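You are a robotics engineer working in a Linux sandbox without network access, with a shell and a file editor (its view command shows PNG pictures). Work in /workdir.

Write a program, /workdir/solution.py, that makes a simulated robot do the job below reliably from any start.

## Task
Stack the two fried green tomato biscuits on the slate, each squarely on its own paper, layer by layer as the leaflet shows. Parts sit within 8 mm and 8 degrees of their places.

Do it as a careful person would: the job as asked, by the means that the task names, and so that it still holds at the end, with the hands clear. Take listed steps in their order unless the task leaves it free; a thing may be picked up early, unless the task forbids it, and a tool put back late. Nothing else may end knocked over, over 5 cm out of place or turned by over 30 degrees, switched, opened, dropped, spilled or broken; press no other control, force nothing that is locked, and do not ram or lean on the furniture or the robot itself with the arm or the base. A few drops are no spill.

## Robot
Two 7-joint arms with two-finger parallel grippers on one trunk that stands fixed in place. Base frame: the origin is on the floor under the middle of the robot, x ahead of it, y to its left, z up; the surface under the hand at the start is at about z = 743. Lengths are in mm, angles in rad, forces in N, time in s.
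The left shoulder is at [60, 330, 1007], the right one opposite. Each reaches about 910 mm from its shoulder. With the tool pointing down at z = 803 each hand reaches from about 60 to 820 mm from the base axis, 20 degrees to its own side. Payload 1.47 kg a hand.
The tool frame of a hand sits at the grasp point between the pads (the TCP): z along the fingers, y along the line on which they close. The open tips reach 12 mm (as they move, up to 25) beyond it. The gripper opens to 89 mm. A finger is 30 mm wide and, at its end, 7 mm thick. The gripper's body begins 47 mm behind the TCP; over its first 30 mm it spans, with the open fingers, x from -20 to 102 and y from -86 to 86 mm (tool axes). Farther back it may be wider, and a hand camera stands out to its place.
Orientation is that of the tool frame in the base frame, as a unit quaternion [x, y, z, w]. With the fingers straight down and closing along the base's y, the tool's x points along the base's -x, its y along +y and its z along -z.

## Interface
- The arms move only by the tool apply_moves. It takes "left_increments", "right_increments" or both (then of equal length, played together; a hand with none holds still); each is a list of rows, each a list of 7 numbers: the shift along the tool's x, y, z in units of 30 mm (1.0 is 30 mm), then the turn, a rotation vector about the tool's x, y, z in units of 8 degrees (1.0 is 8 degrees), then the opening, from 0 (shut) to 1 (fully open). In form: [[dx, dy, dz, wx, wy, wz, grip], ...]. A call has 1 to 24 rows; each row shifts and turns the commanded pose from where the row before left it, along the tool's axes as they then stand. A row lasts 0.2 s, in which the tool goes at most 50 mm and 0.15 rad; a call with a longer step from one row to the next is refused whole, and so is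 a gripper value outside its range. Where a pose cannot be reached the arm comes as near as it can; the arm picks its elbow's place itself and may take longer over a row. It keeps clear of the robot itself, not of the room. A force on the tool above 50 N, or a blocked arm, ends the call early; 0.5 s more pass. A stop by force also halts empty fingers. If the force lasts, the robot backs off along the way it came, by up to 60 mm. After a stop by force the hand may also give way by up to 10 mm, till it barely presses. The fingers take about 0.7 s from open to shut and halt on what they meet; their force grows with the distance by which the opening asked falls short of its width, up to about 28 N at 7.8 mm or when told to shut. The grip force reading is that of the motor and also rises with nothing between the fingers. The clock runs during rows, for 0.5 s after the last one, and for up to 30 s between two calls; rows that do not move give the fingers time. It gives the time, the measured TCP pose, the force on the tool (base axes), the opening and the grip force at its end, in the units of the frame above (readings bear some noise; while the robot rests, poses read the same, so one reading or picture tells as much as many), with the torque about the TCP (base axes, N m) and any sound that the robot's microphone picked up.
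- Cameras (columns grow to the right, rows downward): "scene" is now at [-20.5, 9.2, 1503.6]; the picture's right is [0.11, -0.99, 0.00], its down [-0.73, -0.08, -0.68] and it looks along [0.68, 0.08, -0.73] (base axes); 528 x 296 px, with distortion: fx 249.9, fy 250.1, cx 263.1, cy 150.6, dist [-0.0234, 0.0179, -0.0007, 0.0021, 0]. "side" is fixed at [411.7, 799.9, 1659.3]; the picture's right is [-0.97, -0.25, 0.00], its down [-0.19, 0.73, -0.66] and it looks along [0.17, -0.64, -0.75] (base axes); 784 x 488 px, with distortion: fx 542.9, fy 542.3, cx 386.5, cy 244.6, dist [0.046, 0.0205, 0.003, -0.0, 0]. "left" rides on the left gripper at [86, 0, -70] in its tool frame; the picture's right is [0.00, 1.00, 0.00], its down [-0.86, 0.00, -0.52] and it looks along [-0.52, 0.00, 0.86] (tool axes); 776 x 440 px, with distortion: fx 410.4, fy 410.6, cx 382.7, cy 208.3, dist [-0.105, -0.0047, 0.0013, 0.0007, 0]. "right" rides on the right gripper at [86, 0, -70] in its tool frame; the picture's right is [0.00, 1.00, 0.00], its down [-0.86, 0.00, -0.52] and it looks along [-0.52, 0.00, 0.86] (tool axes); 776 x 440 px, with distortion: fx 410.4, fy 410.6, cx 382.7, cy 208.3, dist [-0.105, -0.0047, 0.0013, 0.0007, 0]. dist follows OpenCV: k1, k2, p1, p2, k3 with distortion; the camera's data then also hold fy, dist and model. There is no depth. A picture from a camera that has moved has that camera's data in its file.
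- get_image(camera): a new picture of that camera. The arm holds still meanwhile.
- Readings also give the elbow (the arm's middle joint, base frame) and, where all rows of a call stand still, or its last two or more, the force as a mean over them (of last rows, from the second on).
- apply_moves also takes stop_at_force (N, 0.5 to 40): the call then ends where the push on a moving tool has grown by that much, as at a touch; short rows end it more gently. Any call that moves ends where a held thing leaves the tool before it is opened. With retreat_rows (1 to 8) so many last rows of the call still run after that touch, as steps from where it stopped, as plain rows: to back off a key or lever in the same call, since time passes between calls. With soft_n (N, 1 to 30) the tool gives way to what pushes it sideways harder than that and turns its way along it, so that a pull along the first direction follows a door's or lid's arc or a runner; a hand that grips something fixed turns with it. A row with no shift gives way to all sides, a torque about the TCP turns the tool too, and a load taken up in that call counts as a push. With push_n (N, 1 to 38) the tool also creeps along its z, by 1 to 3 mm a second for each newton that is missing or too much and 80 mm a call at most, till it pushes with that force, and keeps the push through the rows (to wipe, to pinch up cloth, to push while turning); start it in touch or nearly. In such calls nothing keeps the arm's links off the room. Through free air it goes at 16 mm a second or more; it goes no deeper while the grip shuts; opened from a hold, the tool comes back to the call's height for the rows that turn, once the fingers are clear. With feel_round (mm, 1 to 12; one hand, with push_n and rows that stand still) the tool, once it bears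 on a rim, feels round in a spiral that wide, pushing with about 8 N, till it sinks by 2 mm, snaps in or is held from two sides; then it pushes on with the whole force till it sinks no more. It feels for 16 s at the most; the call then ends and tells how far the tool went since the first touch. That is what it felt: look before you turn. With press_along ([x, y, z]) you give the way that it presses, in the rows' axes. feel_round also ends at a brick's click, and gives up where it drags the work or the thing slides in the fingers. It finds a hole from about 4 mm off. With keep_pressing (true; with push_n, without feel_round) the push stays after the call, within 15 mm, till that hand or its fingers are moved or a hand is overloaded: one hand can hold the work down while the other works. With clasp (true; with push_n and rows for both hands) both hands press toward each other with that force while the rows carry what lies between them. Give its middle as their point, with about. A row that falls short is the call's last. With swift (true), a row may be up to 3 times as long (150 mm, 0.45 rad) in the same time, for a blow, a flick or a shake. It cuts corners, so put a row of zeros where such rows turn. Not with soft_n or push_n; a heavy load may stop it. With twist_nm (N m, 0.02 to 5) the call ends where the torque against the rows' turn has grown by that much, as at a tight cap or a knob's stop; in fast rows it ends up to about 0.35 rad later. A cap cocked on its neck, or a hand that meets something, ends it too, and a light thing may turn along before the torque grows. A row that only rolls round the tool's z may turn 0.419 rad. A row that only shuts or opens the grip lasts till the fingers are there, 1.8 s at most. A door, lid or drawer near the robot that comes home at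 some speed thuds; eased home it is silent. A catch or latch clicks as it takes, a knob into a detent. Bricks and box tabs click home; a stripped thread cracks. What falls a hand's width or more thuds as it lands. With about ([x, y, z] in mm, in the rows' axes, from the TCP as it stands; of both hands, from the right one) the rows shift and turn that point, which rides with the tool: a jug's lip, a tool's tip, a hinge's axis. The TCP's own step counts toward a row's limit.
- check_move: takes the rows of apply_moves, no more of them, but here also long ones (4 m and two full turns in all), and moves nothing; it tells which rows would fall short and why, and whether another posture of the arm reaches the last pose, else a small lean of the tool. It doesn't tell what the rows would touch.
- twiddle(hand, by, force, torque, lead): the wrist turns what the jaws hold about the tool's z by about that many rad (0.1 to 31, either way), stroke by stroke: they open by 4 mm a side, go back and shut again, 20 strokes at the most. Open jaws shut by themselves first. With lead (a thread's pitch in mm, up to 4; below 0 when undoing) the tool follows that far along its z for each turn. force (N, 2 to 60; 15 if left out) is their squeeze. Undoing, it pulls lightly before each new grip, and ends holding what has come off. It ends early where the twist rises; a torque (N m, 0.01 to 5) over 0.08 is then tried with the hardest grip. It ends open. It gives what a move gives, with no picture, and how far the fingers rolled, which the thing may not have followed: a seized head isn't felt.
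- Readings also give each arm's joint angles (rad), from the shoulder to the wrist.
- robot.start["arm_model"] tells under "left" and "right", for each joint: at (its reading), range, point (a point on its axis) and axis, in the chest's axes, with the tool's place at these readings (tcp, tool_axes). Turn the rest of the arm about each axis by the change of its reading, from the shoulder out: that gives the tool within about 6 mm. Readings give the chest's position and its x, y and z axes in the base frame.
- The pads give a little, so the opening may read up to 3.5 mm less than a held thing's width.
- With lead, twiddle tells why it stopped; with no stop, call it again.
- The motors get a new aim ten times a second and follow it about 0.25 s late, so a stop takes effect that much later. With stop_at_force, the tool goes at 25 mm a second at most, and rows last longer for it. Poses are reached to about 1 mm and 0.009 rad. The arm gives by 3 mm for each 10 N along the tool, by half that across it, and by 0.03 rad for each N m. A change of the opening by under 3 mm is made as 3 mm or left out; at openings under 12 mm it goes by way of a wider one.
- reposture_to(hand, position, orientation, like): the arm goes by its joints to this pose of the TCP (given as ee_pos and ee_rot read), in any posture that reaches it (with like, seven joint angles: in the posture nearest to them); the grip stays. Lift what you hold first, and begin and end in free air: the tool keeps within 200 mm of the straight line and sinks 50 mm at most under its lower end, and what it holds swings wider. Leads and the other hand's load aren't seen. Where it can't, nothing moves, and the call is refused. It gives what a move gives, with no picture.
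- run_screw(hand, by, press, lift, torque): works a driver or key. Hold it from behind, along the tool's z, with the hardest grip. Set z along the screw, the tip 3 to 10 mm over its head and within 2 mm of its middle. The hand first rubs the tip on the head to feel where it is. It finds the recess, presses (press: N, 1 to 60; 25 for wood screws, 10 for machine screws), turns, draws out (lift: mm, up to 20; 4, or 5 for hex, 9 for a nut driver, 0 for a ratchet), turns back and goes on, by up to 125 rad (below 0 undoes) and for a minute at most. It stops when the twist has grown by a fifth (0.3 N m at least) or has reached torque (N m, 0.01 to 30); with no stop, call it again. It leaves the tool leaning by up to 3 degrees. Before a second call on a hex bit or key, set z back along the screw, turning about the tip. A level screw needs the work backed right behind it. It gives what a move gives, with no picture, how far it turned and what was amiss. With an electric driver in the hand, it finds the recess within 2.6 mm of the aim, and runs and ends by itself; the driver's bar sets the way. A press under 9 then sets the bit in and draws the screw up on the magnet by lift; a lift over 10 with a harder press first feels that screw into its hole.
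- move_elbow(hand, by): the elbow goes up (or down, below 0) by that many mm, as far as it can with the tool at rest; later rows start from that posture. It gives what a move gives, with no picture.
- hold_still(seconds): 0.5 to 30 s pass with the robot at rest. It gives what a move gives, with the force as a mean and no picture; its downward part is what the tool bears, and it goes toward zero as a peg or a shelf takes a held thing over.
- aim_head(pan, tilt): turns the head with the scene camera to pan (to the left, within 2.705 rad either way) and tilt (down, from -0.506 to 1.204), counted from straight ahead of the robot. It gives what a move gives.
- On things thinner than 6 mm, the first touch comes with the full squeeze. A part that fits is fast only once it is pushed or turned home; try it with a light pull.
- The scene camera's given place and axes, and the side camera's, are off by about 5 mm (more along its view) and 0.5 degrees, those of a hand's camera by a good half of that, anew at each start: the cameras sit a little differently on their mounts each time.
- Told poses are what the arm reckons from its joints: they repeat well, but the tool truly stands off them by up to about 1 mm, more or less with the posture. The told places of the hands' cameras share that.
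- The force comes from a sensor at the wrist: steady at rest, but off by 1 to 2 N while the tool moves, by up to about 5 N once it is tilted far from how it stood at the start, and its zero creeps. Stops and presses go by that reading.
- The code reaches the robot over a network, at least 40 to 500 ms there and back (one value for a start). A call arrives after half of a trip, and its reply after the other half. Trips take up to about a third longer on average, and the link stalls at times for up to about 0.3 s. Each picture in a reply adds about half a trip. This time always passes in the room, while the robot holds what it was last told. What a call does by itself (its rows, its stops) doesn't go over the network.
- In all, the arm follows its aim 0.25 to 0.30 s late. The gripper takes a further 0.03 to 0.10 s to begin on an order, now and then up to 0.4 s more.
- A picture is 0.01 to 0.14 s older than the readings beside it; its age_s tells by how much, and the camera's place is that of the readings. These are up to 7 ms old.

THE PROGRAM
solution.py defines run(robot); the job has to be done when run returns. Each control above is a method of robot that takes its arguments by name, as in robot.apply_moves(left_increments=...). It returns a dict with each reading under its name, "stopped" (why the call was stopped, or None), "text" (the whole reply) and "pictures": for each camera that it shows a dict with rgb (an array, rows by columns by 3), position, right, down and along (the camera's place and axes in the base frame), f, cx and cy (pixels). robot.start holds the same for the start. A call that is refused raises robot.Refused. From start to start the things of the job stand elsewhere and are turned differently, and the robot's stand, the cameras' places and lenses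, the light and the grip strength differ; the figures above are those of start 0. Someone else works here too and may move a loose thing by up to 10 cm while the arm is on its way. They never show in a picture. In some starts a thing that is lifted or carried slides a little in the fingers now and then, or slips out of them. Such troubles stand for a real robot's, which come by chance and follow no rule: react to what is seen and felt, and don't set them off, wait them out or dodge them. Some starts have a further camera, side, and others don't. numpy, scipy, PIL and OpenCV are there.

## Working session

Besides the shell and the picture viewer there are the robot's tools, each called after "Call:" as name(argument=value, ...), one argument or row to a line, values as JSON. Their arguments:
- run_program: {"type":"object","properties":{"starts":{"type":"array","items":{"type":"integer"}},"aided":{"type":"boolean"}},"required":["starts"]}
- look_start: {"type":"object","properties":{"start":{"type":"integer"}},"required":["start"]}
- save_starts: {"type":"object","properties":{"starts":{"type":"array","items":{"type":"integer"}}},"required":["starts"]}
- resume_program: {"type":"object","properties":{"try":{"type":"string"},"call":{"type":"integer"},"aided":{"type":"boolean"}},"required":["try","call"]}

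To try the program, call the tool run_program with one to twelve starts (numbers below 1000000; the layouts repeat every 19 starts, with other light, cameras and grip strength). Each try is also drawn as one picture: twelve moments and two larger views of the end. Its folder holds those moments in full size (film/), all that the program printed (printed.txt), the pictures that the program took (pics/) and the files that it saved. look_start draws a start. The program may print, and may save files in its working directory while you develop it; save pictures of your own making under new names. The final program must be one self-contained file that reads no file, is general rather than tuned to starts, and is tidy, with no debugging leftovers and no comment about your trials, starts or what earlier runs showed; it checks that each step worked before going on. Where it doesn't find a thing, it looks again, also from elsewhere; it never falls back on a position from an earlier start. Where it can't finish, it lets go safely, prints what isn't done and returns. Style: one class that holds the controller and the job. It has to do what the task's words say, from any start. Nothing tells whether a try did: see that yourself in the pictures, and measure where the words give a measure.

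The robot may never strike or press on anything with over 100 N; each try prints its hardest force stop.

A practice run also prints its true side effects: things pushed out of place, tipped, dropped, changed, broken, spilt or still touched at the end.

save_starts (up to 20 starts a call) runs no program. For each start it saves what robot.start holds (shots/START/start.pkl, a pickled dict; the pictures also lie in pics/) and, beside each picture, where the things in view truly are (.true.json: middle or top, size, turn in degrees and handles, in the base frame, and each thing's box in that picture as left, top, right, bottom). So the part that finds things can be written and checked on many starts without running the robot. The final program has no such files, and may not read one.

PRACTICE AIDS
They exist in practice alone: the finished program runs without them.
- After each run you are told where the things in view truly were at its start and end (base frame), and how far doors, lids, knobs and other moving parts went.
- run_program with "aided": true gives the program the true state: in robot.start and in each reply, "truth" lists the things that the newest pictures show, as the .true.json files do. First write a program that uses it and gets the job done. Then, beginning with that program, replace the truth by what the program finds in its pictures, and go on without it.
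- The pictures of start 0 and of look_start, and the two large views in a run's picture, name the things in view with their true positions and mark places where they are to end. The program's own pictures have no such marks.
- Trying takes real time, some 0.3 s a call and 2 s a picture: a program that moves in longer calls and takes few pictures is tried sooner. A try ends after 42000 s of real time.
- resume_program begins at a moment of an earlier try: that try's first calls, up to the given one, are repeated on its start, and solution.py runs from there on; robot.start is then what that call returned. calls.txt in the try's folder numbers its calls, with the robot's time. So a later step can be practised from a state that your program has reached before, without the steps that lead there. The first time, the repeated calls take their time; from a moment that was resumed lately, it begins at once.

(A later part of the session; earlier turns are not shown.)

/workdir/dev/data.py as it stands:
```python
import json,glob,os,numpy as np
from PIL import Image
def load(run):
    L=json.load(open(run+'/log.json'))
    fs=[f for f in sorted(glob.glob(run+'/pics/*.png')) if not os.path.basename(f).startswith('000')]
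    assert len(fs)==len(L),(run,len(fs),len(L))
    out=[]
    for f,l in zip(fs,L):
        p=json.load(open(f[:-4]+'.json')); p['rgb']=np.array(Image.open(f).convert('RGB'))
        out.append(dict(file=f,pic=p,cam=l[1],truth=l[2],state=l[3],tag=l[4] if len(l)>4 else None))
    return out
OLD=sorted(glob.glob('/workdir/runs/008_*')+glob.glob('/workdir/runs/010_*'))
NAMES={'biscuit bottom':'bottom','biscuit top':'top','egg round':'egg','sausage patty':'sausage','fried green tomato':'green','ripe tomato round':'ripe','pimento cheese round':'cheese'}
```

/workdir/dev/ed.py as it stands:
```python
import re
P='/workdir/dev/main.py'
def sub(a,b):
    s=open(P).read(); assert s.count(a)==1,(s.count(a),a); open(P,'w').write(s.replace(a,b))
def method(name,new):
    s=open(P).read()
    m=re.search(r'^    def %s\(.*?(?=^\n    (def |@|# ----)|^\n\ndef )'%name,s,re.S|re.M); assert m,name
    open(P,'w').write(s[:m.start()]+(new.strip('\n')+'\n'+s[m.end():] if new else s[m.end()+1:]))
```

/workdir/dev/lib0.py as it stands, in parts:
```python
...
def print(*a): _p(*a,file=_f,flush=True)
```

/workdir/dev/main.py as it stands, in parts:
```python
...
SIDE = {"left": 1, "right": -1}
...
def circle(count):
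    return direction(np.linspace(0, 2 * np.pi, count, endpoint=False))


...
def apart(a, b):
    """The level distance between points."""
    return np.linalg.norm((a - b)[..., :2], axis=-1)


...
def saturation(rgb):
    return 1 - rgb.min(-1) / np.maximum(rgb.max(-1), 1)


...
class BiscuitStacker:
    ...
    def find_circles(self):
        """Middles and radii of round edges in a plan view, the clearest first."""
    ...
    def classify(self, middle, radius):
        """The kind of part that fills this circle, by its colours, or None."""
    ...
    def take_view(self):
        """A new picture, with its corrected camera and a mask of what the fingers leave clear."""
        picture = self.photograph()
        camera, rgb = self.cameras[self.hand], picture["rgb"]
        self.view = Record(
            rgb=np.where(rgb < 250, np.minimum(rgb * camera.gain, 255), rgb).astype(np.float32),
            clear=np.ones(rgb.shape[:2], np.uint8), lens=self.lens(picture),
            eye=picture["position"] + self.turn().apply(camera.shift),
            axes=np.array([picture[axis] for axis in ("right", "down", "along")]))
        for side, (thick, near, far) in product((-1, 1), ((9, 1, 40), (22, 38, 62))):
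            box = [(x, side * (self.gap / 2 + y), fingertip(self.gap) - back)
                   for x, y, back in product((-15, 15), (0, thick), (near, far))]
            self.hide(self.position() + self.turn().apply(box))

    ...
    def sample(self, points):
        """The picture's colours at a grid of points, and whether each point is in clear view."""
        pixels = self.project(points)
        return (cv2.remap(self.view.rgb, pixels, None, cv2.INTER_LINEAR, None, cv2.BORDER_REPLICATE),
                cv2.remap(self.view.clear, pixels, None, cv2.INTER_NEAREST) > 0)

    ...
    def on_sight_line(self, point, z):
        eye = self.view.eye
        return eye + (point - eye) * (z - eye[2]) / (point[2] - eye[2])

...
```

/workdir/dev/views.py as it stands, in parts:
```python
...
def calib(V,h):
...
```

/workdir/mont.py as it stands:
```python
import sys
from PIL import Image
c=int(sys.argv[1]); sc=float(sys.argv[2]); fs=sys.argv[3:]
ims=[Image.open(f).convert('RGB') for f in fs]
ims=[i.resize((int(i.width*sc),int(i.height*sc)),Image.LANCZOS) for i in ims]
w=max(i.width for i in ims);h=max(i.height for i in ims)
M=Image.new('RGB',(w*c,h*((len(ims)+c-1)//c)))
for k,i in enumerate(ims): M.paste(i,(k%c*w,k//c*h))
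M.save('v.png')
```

Call:
resume_program(
  try="016_start15",
  call=123,
  aided=true,
)

```text
start 15: the program ran to its end; ended at 216 s after 13 calls; force stops 0; side effects: none; picture: runs/017_start15/film.png
truly, at the start (base frame, mm): serving slate middle [636.0, -16.0, 736.0], turned 12.0 degrees; biscuit bottom middle [514.0, 259.0, 738.0], turned -43.0 degrees; sausage patty middle [621.0, -351.0, 741.0], turned -87.0 degrees; fried green tomato middle [616.0, -266.0, 742.0], turned -87.0 degrees; pimento cheese round middle [776.0, -256.0, 740.0], turned -87.0 degrees; biscuit top middle [764.0, 248.0, 745.0], turned -87.0 degrees; biscuit bottom middle [608.0, 153.0, 742.0], turned -87.0 degrees; fried green tomato middle [781.0, -342.0, 742.0], turned -87.0 degrees; ripe tomato round middle [698.0, -304.0, 740.0], turned -87.0 degrees; egg round middle [686.0, 201.0, 741.0], turned -87.0 degrees; biscuit top middle [768.0, 162.0, 745.0], turned -87.0 degrees; bread pan middle [686.0, 201.0, 737.0], turned -87.0 degrees; fillings pan middle [698.0, -304.0, 737.0], turned -87.0 degrees
truly, at the end (base frame, mm): serving slate middle [636.0, -16.0, 736.0], turned 12.0 degrees; biscuit bottom middle [693.0, -4.0, 749.0], turned -68.0 degrees; sausage patty middle [622.0, -351.0, 741.0], turned -86.0 degrees; fried green tomato middle [693.0, -5.0, 763.0], turned -67.0 degrees; pimento cheese round middle [776.0, -256.0, 740.0], turned -87.0 degrees; biscuit top middle [764.0, 248.0, 745.0], turned -87.0 degrees; biscuit bottom middle [580.0, -29.0, 749.0], turned -104.0 degrees; fried green tomato middle [781.0, -342.0, 742.0], turned -87.0 degrees; ripe tomato round middle [698.0, -304.0, 740.0], turned -87.0 degrees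; egg round middle [686.0, 201.0, 741.0], turned -87.0 degrees; biscuit top middle [768.0, 162.0, 745.0], turned -87.0 degrees; fillings pan middle [698.0, -304.0, 737.0], turned -87.0 degrees; checked towel middle [694.0, -659.0, 753.0], its own corners [[666.0, -653.0, 732.0], [785.0, -599.0, 732.0], [800.0, -688.0, 732.0], [557.0, -768.0, 732.0]], 23% lying open; bread pan middle [686.0, 201.0, 737.0], turned -87.0 degrees
50.4 2 197.5 [620.7, -351.2, 763.3] [0.5, 0.5, 0.7] 52.4 0.0 stopped in row 2 (right hand): the held thing left the tool; the commanded pose is now the measured one
time_s: 197.5
left_ee_pos: [481.1, 400.8, 999.1]
left_ee_rot: [0.966, -0.004, 0.258, -0.001]
left_wrist_force: [-0.3, -0.1, 0.2]
left_mean force: [-0.25, 0.12, 0.09]
left_wrist_torque: [0.07, -0.05, 0.01]
left_finger_gap: 88.3
left_gripper_force: 0.0
left_joint angles: [-2.346, 0.808, 2.231, 2.552, -0.874, 0.749, 0.433]
left_elbow: [-42.9, 494.0, 1233.0]
right_ee_pos: [620.7, -351.2, 763.3]
right_ee_rot: [0.966, -0.017, 0.257, 0.006]
right_wrist_force: [0.5, 0.5, 0.7]
right_mean force: [0.64, 0.42, 1.13]
right_wrist_torque: [-0.1, 0.12, -0.01]
right_finger_gap: 52.4
right_gripper_force: 0.0
right_joint angles: [-0.045, 0.506, 0.065, 2.295, 0.295, -0.187, -0.265]
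right_elbow: [247.9, -335.1, 1237.8]
right joints allow a turn about the tool's z of: [6.109, -6.109]
chest position: [0.1, 0.2, 1006.9]
chest axes: [[1.0, 0.0, 0.0], [0.0, 1.0, 0.0], [0.0, 0.0, 1.0]]
head pan, tilt: [0.272, 0.78
54.3 1 198.8 [620.8, -351.2, 763.4] [0.7, 0.5, 0.7] 54.3 0.2 None
50.4 2 200.4 [620.8, -351.2, 763.4] [0.6, 0.5, 0.7] 50.5 0.1 None
54.3 1 202.2 [620.8, -351.2, 763.4] [0.5, 0.5, 0.7] 54.3 0.0 None
50.4 2 203.7 [620.8, -351.2, 763.4] [0.6, 0.4, 0.8] 50.5 0.0 None
54.3 1 205.4 [620.8, -351.2, 763.4] [0.4, 0.6, 0.7] 54.3 0.0 None
50.4 2 206.8 [620.8, -351.2, 763.4] [0.6, 0.5, 0.5] 50.5 0.0 None
54.3 1 208.4 [620.8, -351.2, 763.4] [0.5, 0.6, 0.6] 54.3 0.0 None
50.4 2 210.0 [620.8, -351.2, 763.4] [0.5, 0.6, 0.7] 50.5 0.0 None
54.3 1 211.1 [620.8, -351.2, 763.4] [0.5, 0.6, 0.6] 54.3 0.0 None
50.4 2 212.7 [620.8, -351.2, 763.4] [0.4, 0.5, 0.7] 50.5 0.0 None
54.3 1 213.8 [620.8, -351.2, 763.4] [0.4, 0.4, 0.7] 54.3 0.0 None
50.4 2 215.4 [620.8, -351.2, 763.4] [0.6, 0.6, 0.6] 50.5 0.0 None
```

```bash
cd /workdir && cat > solution.py <<'E'
import numpy as np
def run(robot):
    def g(gap,n=2,say=True):
        o=robot.apply_moves(right_increments=[[0,0,0,0,0,0,gap/89]]*n)
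        if say: print(round(gap,1),o['right_ee_pos'][2],o['right_finger_gap'],o['right_gripper_force'],'L' if o['stopped'] else '',end=' | ')
        return o
    for w in (51.2,51.0,50.8,50.6,50.4,50.2,50.0):
        for k in range(5):
            g(w); g(w+3.9,1,False)
        print()
E
```

```text
(no output)
```

Call:
resume_program(
  try="016_start15",
  call=123,
)

```text
start 15: the program ran to its end; ended at 296 s after 70 calls; force stops 0; side effects: none; picture: runs/018_start15/film.png
truly, at the start (base frame, mm): serving slate middle [636.0, -16.0, 736.0], turned 12.0 degrees; biscuit bottom middle [514.0, 259.0, 738.0], turned -43.0 degrees; sausage patty middle [621.0, -351.0, 741.0], turned -87.0 degrees; fried green tomato middle [616.0, -266.0, 742.0], turned -87.0 degrees; pimento cheese round middle [776.0, -256.0, 740.0], turned -87.0 degrees; biscuit top middle [764.0, 248.0, 745.0], turned -87.0 degrees; biscuit bottom middle [608.0, 153.0, 742.0], turned -87.0 degrees; fried green tomato middle [781.0, -342.0, 742.0], turned -87.0 degrees; ripe tomato round middle [698.0, -304.0, 740.0], turned -87.0 degrees; egg round middle [686.0, 201.0, 741.0], turned -87.0 degrees; biscuit top middle [768.0, 162.0, 745.0], turned -87.0 degrees; bread pan middle [686.0, 201.0, 737.0], turned -87.0 degrees; fillings pan middle [698.0, -304.0, 737.0], turned -87.0 degrees
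truly, at the end (base frame, mm): serving slate middle [636.0, -16.0, 736.0], turned 12.0 degrees; biscuit bottom middle [693.0, -4.0, 749.0], turned -68.0 degrees; sausage patty middle [622.0, -352.0, 741.0], turned -86.0 degrees; fried green tomato middle [693.0, -5.0, 763.0], turned -67.0 degrees; pimento cheese round middle [776.0, -256.0, 740.0], turned -87.0 degrees; biscuit top middle [764.0, 248.0, 745.0], turned -87.0 degrees; biscuit bottom middle [580.0, -29.0, 749.0], turned -104.0 degrees; fried green tomato middle [781.0, -342.0, 742.0], turned -87.0 degrees; ripe tomato round middle [698.0, -304.0, 740.0], turned -87.0 degrees; egg round middle [686.0, 201.0, 741.0], turned -87.0 degrees; biscuit top middle [768.0, 162.0, 745.0], turned -87.0 degrees; fillings pan middle [698.0, -304.0, 737.0], turned -87.0 degrees; checked towel middle [694.0, -659.0, 753.0], its own corners [[666.0, -653.0, 732.0], [785.0, -599.0, 732.0], [800.0, -688.0, 732.0], [557.0, -768.0, 732.0]], 23% lying open; bread pan middle [686.0, 201.0, 737.0], turned -87.0 degrees
51.2 763.7 51.6 0.4  | 51.2 763.8 51.3 1.3  | 51.2 763.8 51.6 1.2  | 51.2 763.8 51.6 0.7  | 51.2 763.8 51.3 1.2  | 
51.0 763.8 51.6 1.1  | 51.0 763.8 51.6 0.6  | 51.0 763.9 51.3 1.2  | 51.0 763.9 51.6 1.3  | 51.0 764.0 50.8 1.1  | 
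50.8 764.1 51.3 0.9  | 50.8 764.1 51.6 1.0  | 50.8 764.2 50.8 0.7  | 50.8 763.2 51.3 1.0  | 50.8 763.3 51.6 0.7  | 
50.6 763.3 50.8 0.9  | 50.6 763.4 51.3 1.2  | 50.6 763.6 50.5 1.4  | 50.6 763.6 50.8 1.2  | 50.6 763.7 51.3 0.8  | 
50.4 763.8 50.8 0.9  | 50.4 763.5 50.5 0.0 L | 50.4 763.6 50.5 0.1  | 50.4 763.6 50.5 0.2  | 50.4 763.6 50.5 0.0  | 
50.2 763.6 50.5 0.0  | 50.2 763.6 50.5 0.1  | 50.2 763.6 50.5 0.1  | 50.2 763.6 50.5 0.0  | 50.2 763.6 50.5 0.0  | 
50.0 763.6 50.5 0.1  | 50.0 763.6 50.5 0.0  | 50.0 763.6 50.5 0.0  | 50.0 763.6 50.5 0.0  | 50.0 763.6 50.5 0.0  |
```

```bash
cd /workdir && cat > dev/off.py <<'E'
# offline harness: rebuilds views from logged runs
import sys,re,json,glob,numpy as np
sys.path.insert(0,'/workdir/dev')
import importlib, main
from main import *
from data import load
N={'biscuit bottom':'bottom','biscuit top':'top','egg round':'egg','sausage patty':'sausage','fried green tomato':'green tomato','ripe tomato round':'ripe tomato','pimento cheese round':'cheese'}
class R:
    start={}
def views(run):
    D=load(run); txt=open(run+'/out.txt').read()
    cams=re.findall(r'calibrate_camera.*s=\[(.*?)\] g=\[(.*?)\]',txt)
    j=BiscuitStacker(R()); j.table=float(re.search(r'table ([\d.]+)',txt)[1])
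    for h,(s,g) in zip(SIDE,cams): j.cameras[h]=Record(shift=np.array(s.split(),float),gain=np.array(g.split(),float)/100)
    L=json.load(open(run+'/log.json'))
    for d,l in zip(D,L):
        p={k:(np.array(v) if isinstance(v,list) else v) for k,v in d['pic'].items()}
        j.hand=d['cam']; j.reading=d['state']; j.gap=d['state'][j.hand+'_finger_gap']; j.photograph=lambda:p
        j.take_view()
        T=[(N[t['name']],np.array([*t['centre'][:2],t['foot_top_z'][1]])) for t in d['truth'] or [] if t['name'] in N]
        yield j,T,l[0],d
def match(j,T,middle):
    c=[(apart(j.on_sight_line(middle,p[2]-3),p),k,p) for k,p in T]
    c=[x for x in c if x[0]<9]
    return max(c,key=lambda x:x[2][2])[1:] if c else (None,None)
E
cat > dev/t20.py <<'E'
from off import *
import pickle
from multiprocessing import Pool
def f(run):
    out=[]
    for j,T,n,d in views(run):
        for middle,radius in j.find_circles():
            k,p=match(j,T,middle)
            c=j.classify(middle,radius)
            radii=np.linspace(0.1,0.85,16)*radius
            rgb,seen=j.sample(middle+radii[:,None,None]*circle(90))
            x,y=np.meshgrid(*[np.linspace(-1.2,1.2,61)*radius]*2)
            sq,_=j.sample(middle+np.stack([x,y,0*x],-1))
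            if seen.mean()>=0.95: out.append(dict(run=run[14:],n=n,true=k,p=p,c=c,radius=radius,rgb=rgb,sq=sq,dist=j.view.eye[2]-middle[2],table=j.table,off=apart(middle,j.view.eye)))
    return out
if __name__=='__main__':
    runs=sum([sorted(glob.glob('/workdir/runs/%s_*'%a)) for a in sys.argv[2:]],[])
    with Pool(4) as P: out=sum(P.map(f,runs),[])
    pickle.dump(out,open('/workdir/dev/'+sys.argv[1],'wb'))
    from collections import Counter
    print(sorted(Counter((str(o['true']),str(o['c'])) for o in out).items()))
E
nproc; cd dev && time python t20.py c1.pkl 015 016
```

```text
2
[(('None', 'None'), 4), (('None', 'bottom'), 7), (('None', 'egg'), 1), (('None', 'ripe tomato'), 13), (('bottom', 'None'), 4), (('bottom', 'bottom'), 222), (('bottom', 'ripe tomato'), 2), (('bottom', 'sausage'), 2), (('cheese', 'cheese'), 162), (('egg', 'None'), 172), (('egg', 'egg'), 184), (('egg', 'top'), 3), (('green tomato', 'cheese'), 2), (('green tomato', 'green tomato'), 243), (('ripe tomato', 'None'), 7), (('ripe tomato', 'bottom'), 1), (('ripe tomato', 'ripe tomato'), 176), (('sausage', 'ripe tomato'), 2), (('sausage', 'sausage'), 127), (('top', 'cheese'), 7), (('top', 'top'), 262)]
real	2m0.300s
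user	3m40.107s
sys	0m4.285s
```

```bash
cd /workdir/dev && cat views.py | head -40; ls; cat > t21.py <<'E'
import pickle,numpy as np,cv2,sys
from scipy import ndimage
O=sum([pickle.load(open(a,'rb')) for a in sys.argv[1:]],[])
bad=[o for o in O if o['c'] and o['c']!=o['true']]
W=12
M=np.zeros(((len(bad)+W-1)//W*122,W*122,3),np.uint8)
for i,o in enumerate(bad):
    t=cv2.resize(o['sq'],(122,122)).astype(np.uint8).copy(); cv2.putText(t,f"{str(o['true'])[:4]}>{o['c'][:4]} {o['radius']:.0f}",(1,12),0,0.4,(0,0,255),1);cv2.putText(t,f"{o['run'][-4:]} {o['n']} {o['dist']:.0f}",(1,118),0,0.4,(0,0,255),1)
    M[i//W*122:i//W*122+122,i%W*122:i%W*122+122]=t
cv2.imwrite('/workdir/v.png',M[...,::-1])
E
python t21.py c1.pkl
```

```text
import sys; sys.path.insert(0,'/workdir/dev')
from data import *; from vis import *; import pickle
np.set_printoptions(precision=2,suppress=True,linewidth=170)
def calib(V,h):
    p=V[0]['pic']; g=V[0]['state'][h+'_finger_gap']
    m=np.max([cv2.GaussianBlur(d['pic']['rgb'],(3,3),0).max(2) for d in V],0)
    thr=(np.percentile(m,5)+np.median(m))/2
    dark=cv2.morphologyEx((m<thr).astype(np.uint8),cv2.MORPH_OPEN,np.ones((3,3)))
    n,lab,st,cen=cv2.connectedComponentsWithStats(dark); big=sorted(np.argsort(-st[1:,4])[:2]+1,key=lambda k:cen[k,0])
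    K=np.array([[p['f'],0,p['cx']-.5],[0,p['fy'],p['cy']-.5],[0,0,1]])
    F=[cv2.undistortPoints(np.argwhere(lab==k)[:,None,::-1].astype(float),K,np.array(p['dist'])).reshape(-1,2) for k in big]
    ul,ur=F[0][:,0].max(),F[1][:,0].min(); v=(F[0][:,1].min()+F[1][:,1].min())/2
    depth=g/(ur-ul); A=np.array([[0,1,0],[-.8557,0,-.5174],[-.5174,0,.8557]])
    c=A@[14,0,11.5]-[(ul+ur)/2*depth,v*(depth-13),depth-13]; mount=c@A
    told=np.mean([Rotation.from_quat(d['state'][h+'_ee_rot']).inv().apply(np.array(d['pic']['position'])-d['state'][h+'_ee_pos']) for d in V],0)
    px=np.concatenate([d['pic']['rgb'][::4,::4].reshape(-1,3) for d in V]).astype(float)
    w=px[(px[:,0]>1.4*px[:,2])&(px[:,0]>90)&(px[:,0]<250)&(px[:,1]>1.15*px[:,2])]
    return mount-told,np.median(w/w[:,1:2],0)
def views(runs):
    for r in runs:
        D=load(r)
        for h in('left','right'):
            V=[d for d in D if d['cam']==h]; sh,wood=calib(V[:3],h)
            zt=[t for d in D for t in d['truth'] if 'slate' in t['name']][0]['foot_top_z'][0]
            for d in V:
                R=Rotation.from_quat(d['state'][h+'_ee_rot']); p=np.array(d['state'][h+'_ee_pos'])
                v=make_view(d['pic'],d['pic']['position']+R.apply(sh),p,R,d['state'][h+'_finger_gap'])
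                v.file=d['file'][14:]; v.truth=d['truth']; v.zt=zt; v.tcp=p; v.gap=d['state'][h+'_finger_gap']; v.wood=wood
                v.parts=[(NAMES[t['name']],np.array([*t['centre'][:2],t['foot_top_z'][1]])) for t in d['truth'] if t['name'] in NAMES and t['centre'][2]>600 and not any(q['name'] in NAMES and q['centre'][2]>t['centre'][2]+5 and np.hypot(*np.subtract(q['centre'][:2],t['centre'][:2]))<40 for q in d['truth'])]
                yield v
bundle.pkl
bundle.py
c1.pkl
data.py
e1.py
e2.py
e3.py
e4.py
e5.py
e6.py
e7.py
e8.py
e9.py
ed.py
feat.pkl
geo.py
grips.py
hook.py
lib0.py
main.py
off.py
p1.py
pic.py
rep.py
t1.py
t2.py
t20.py
t3.py
t4.py
t5.py
t6.py
t7.py
t8.py
t9.py
views.py
vis.py
```

View /workdir/v.png

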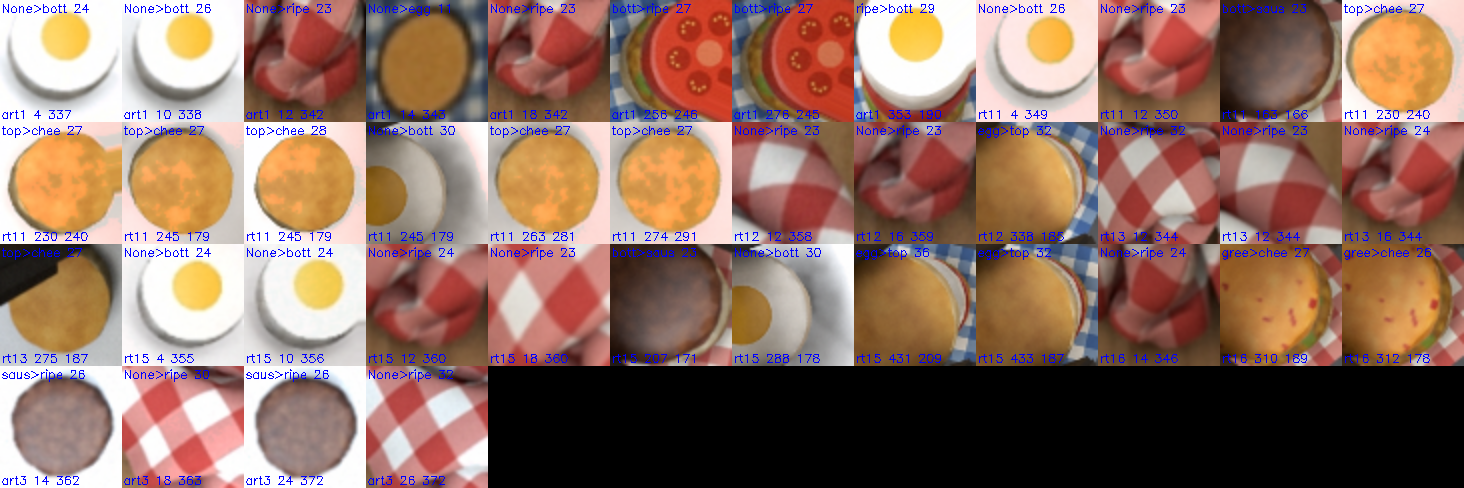

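```bash
cd /workdir/dev && cat > e10.py <<'E'
from ed import *
sub('''        self.view = Record(
            rgb=np.where(rgb < 250, np.minimum(rgb * camera.gain, 255), rgb).astype(np.float32),
''','''        balanced = np.minimum(rgb * camera.gain, 255).astype(np.float32)
        self.view = Record(
            rgb=np.where(rgb < 250, balanced, balanced.max(-1, keepdims=True)),
''')
E
python e10.py; cat >> off.py <<'E'
_views=views
def views(run):
    if 'runs/008' not in run and 'runs/010' not in run:
        yield from _views(run); return
    import views as V
    D=load(run); j=BiscuitStacker(R())
    j.table=[t for d in D for t in d['truth'] if 'slate' in t['name']][0]['foot_top_z'][0]-1.5
    for h in SIDE:
        W=[d for d in D if d['cam']==h][:3]
        pixels=np.concatenate([d['pic']['rgb'][::4,::4].reshape(-1,3) for d in W]).astype(float)
        grey = pixels[(saturation(pixels) < 0.22) & (abs(pixels.max(1) - 160) < 85)]
        j.cameras[h]=Record(shift=V.calib(W,h)[0],gain=np.median(grey[:,1:2]/grey,0))
    for n,d in enumerate(D):
        p={k:(np.array(v) if isinstance(v,list) else v) for k,v in d['pic'].items()}
        j.hand=d['cam']; j.reading=d['state']; j.gap=d['state'][j.hand+'_finger_gap']; j.photograph=lambda:p
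        j.take_view()
        T=[(N[t['name']],np.array([*t['centre'][:2],t['foot_top_z'][1]])) for t in d['truth'] or [] if t['name'] in N]
        yield j,T,n,d
E
sed -i 's/Pool(4)/Pool(2)/' t20.py; time python t20.py c1.pkl 008 010 015 016; python t21.py c1.pkl; grep -h calibrate_camera ../runs/016*/out.txt
```

```text
  calibrate_camera 10 -> None {s=[-2.7  0.1  0.1] g=[ 88.1 100.  110.7]}
  calibrate_camera 18 -> None {s=[-2.3  0.5  1.2] g=[102.2 100.  100.4]}
  calibrate_camera 10 -> None {s=[-1.4 -3.2  4.7] g=[100.  100.  101.3]}
  calibrate_camera 18 -> None {s=[ 1.2  0.8 -4.3] g=[100.9 100.  100.8]}
  calibrate_camera 10 -> None {s=[-2.2 -0.1  4.2] g=[100.  100.  104.5]}
  calibrate_camera 18 -> None {s=[ 1.   1.7 -4.8] g=[ 99.3 100.  105.1]}
  calibrate_camera 10 -> None {s=[ 0.2 -0.9  2.5] g=[ 97.9 100.  101.3]}
  calibrate_camera 18 -> None {s=[-0.2 -0.4 -1.6] g=[ 98.7 100.   99.6]}
  calibrate_camera 10 -> None {s=[-6.3 -1.5  5.9] g=[ 96.  100.  105.2]}
  calibrate_camera 18 -> None {s=[-3.8 -1.1  0.4] g=[ 97.1 100.  102.7]}
  calibrate_camera 10 -> None {s=[ 1.3 -2.5 -3.7] g=[103.3 100.   97.5]}
  calibrate_camera 18 -> None {s=[ 5.2  0.4 -5.5] g=[ 94.8 100.  103.1]}multiprocessing.pool.RemoteTraceback: 
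"""
Traceback (most recent call last):
  File "/workdir/dev/t20.py", line 6, in f
    for j,T,n,d in views(run):
                   ~~~~~^^^^^
  File "/workdir/dev/off.py", line 40, in views
    j.hand=d['cam']; j.reading=d['state']; j.gap=d['state'][j.hand+'_finger_gap']; j.photograph=lambda:p
                                                 ~~~~~~~~~~^^^^^^^^^^^^^^^^^^^^^^
KeyError: 'scene_finger_gap'
"""

The above exception was the direct cause of the following exception:

Traceback (most recent call last):
  File "/workdir/dev/t20.py", line 18, in <module>
    with Pool(2) as P: out=sum(P.map(f,runs),[])
                               ~~~~~^^^^^^^^
KeyError: 'scene_finger_gap'

real	1m46.969s
user	3m22.507s
sys	0m3.036s
```

View /workdir/v.png

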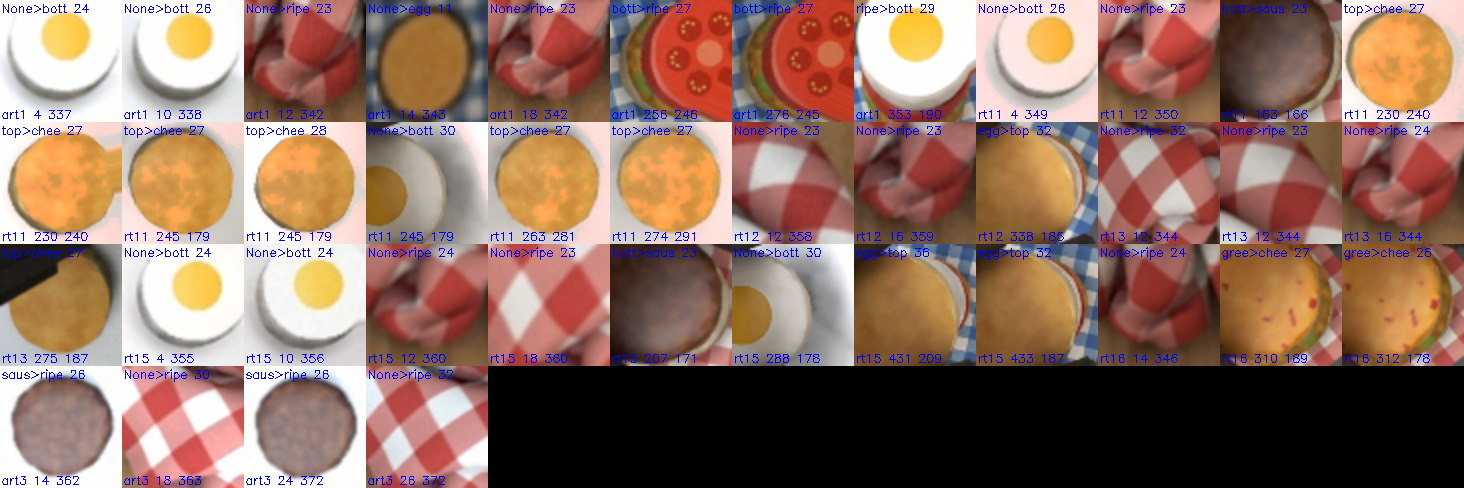

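```bash
cd /workdir/dev && sed -i 's/^    for n,d in enumerate(D):$/    for n,d in enumerate([d for d in D if d["cam"] in SIDE]):/' off.py && sed -i 's/dist=j.view.eye/seen=seen.mean(),dist=j.view.eye/' t20.py && time python t20.py c1.pkl 008 010 015 016; python t21.py c1.pkl; cat > t22.py <<'E'
import pickle,numpy as np,cv2,sys
from scipy import ndimage
np.set_printoptions(precision=2,suppress=True,linewidth=200)
O=sum([pickle.load(open(a,'rb')) for a in sys.argv[1:]],[])
F={}
for o in O:
    if o['radius']<20 or o['seen']<1 or not o['true']: continue
    hues,col,val=np.moveaxis(cv2.cvtColor(o['rgb']/255,cv2.COLOR_RGB2HSV),-1,0); hues=(hues+120)%360-120
    h,c,v=(np.median(l[9:]) for l in(hues,col,val))
    d=(hues-ndimage.median_filter(hues,(5,7)))[4:]
    low=o['p'][2]-o['table']<28
    F.setdefault((o['true'],'low' if low else 'high'),[]).append([o['radius'],h,c,v,-np.percentile(d,1.5),-np.sort(d.ravel())[:5].mean(),np.percentile(hues[9:],96)-h,10*(c+v)+1.5-h,np.median(col[:4])-c,o['dist']])
for k in sorted(F):
    A=np.array(F[k]); print(k,len(A))
    print('    '+' '.join(n+str(np.percentile(A[:,i],[0,2,50,98,100])) for i,n in enumerate('r h c v fl fl5 gr ripe yolk'.split()) if n in {'cheese':'r h c fl fl5 gr','top':'r h c fl fl5 gr','green tomato':'h c gr','bottom':'h c v yolk','egg':'c yolk','sausage':'h c v ripe','ripe tomato':'h c v ripe'}[k[0]].split()).replace('  ',' ').replace('  ',' '))
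E
python t22.py c1.pkl
```

```text
[(('None', 'None'), 20), (('None', 'bottom'), 12), (('None', 'cheese'), 2), (('None', 'egg'), 1), (('None', 'green tomato'), 1), (('None', 'ripe tomato'), 21), (('bottom', 'None'), 24), (('bottom', 'bottom'), 435), (('bottom', 'ripe tomato'), 2), (('bottom', 'sausage'), 2), (('cheese', 'cheese'), 351), (('cheese', 'green tomato'), 1), (('cheese', 'top'), 1), (('egg', 'None'), 332), (('egg', 'cheese'), 1), (('egg', 'egg'), 345), (('egg', 'top'), 15), (('green tomato', 'cheese'), 7), (('green tomato', 'green tomato'), 489), (('ripe tomato', 'None'), 25), (('ripe tomato', 'ripe tomato'), 339), (('sausage', 'ripe tomato'), 2), (('sausage', 'sausage'), 258), (('top', 'cheese'), 1), (('top', 'top'), 503)]
('bottom', 'high') 99
    h[39.52 39.64 42.39 44.62 45.1 ] c[0.18 0.19 0.22 0.28 0.29] v[0.42 0.44 0.59 0.73 0.81] yolk[-0.02 -0.02 -0.01 0.01 0.04]
('bottom', 'low') 350
    h[ 0.  0. 47.59 67.72 179.99] c[0. 0. 0.14 0.24 0.76] v[0.41 0.56 0.91 1. 1. ] yolk[-0.06 -0.01 -0. 0.01 0.07]
('cheese', 'high') 96
    r[28. 29.12 33.62 43. 43. ] h[29.18 29.72 32.57 46.82 60. ] c[0.41 0.45 0.65 0.72 0.73] fl[ 6.68 7. 10.13 15.99 19.28] fl5[11.17 12.11 17.41 28.5 29.11] gr[ 0. 2.25 3.16 10.76 14.4 ]
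('cheese', 'low') 244
    r[23. 23. 25.5 26.75 26.75] h[30.14 30.57 33.94 47.34 60. ] c[0.37 0.48 0.66 0.73 0.74] fl[ 2.99 3.63 7.9 13.22 16.06] fl5[ 5.47 6.25 13.96 22.22 26.48] gr[0. 1.59 2.29 6.77 7.75]
('egg', 'high') 140
    c[0. 0. 0.03 0.8 0.82] yolk[-0.03 -0.01 0.61 0.73 0.75]
('egg', 'low') 189
    c[0. 0. 0.02 0.1 0.13] yolk[0.36 0.55 0.68 0.75 0.79]
('green tomato', 'high') 236
    h[30.25 31.11 37.73 51.5 59.9 ] c[0.49 0.53 0.62 0.68 0.69] gr[ 0.1 8.92 34.53 39.49 40.09]
('green tomato', 'low') 248
    h[35.39 35.77 38.25 43.78 52.06] c[0.48 0.52 0.64 0.69 0.7 ] gr[15.42 26.05 32.53 37.45 38.68]
('ripe tomato', 'high') 115
    h[ 0. 3.89 6.8 39.27 39.65] c[0. 0.07 0.69 0.83 0.84] v[0.39 0.42 0.75 1. 1. ] ripe[-32.52 -30.36 8.58 11.57 11.91]
('ripe tomato', 'low') 230
    h[ 0. 0.89 6.86 9.15 11.03] c[0. 0.33 0.67 0.83 0.84] v[0.41 0.48 0.84 1. 1. ] ripe[ 4.66 6.97 9.62 12.56 14.47]
('sausage', 'high') 111
    h[12.65 13.49 16.94 19.2 19.48] c[0.23 0.25 0.37 0.54 0.55] v[0.18 0.2 0.48 0.74 0.76] ripe[-10.85 -10.45 -7.14 -2.97 -2.39]
('sausage', 'low') 135
    h[ 9.33 12.21 17.4 19.72 20.25] c[0.2 0.23 0.41 0.54 0.56] v[0.19 0.22 0.46 0.67 0.75] ripe[-10.23 -10.06 -7.4 -2.55 0.15]
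('top', 'high') 149
    r[29.25 31.75 38. 45.5 46.75] h[31.46 31.94 33.99 36.6 38.73] c[0.54 0.59 0.63 0.68 0.69] fl[0.79 0.85 1.23 1.99 2.59] fl5[1.09 1.11 1.71 3.01 3.95] gr[2.01 2.03 2.88 4.81 8.75]
('top', 'low') 320
    r[25.5 26.75 26.75 28. 28. ] h[31.92 32.48 34.97 37.23 38.42] c[0.54 0.58 0.63 0.67 0.7 ] fl[0.68 0.73 1.07 1.64 1.97] fl5[0.81 0.96 1.46 2.28 2.69] gr[1.84 1.97 2.38 5.35 7.13]
real	3m51.927s
user	7m15.548s
sys	0m4.511s
```

View /workdir/v.png

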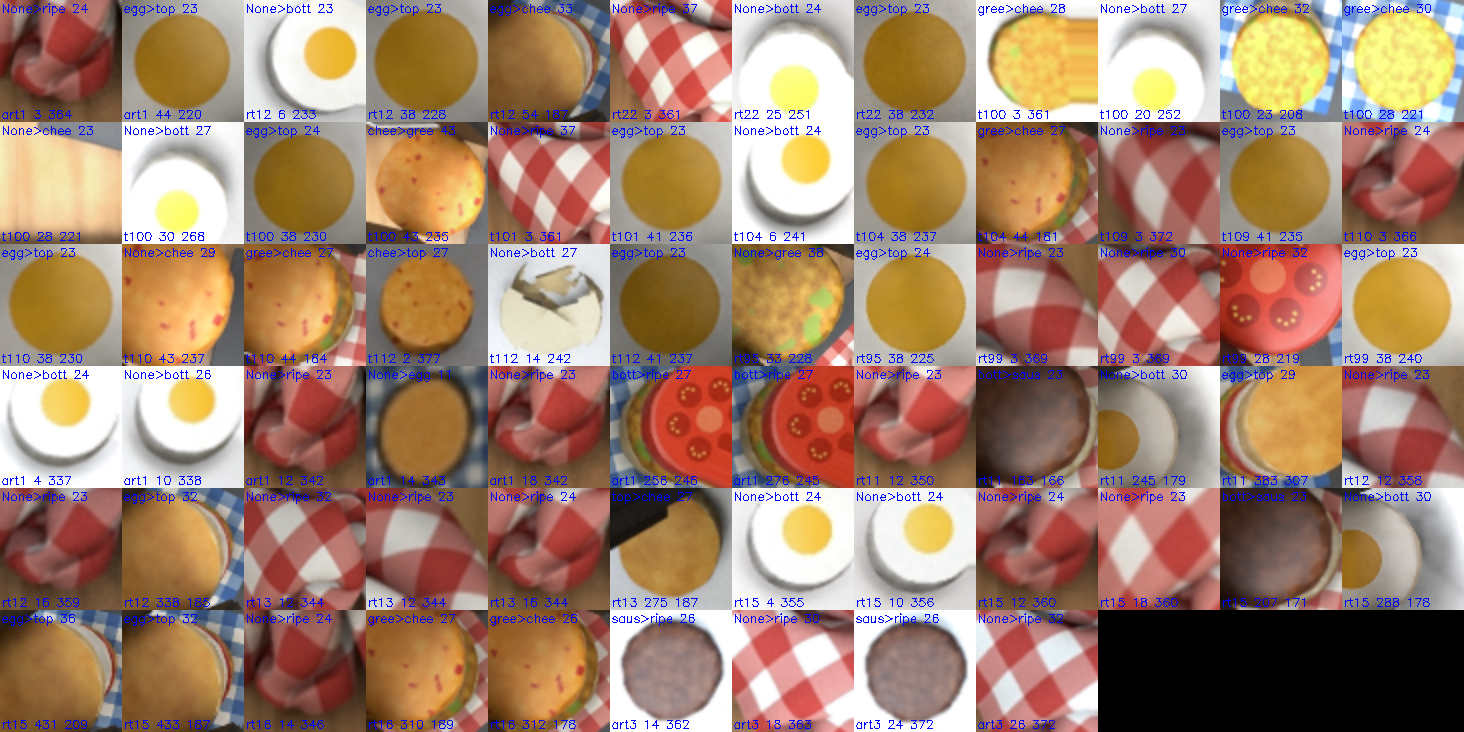

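```bash
cd /workdir && python mont.py 8 0.25 $(ls runs/010_start100/pics/*{left,right}.png | sort | grep -v /000_ | head -48)
```

```text
(no output)
```

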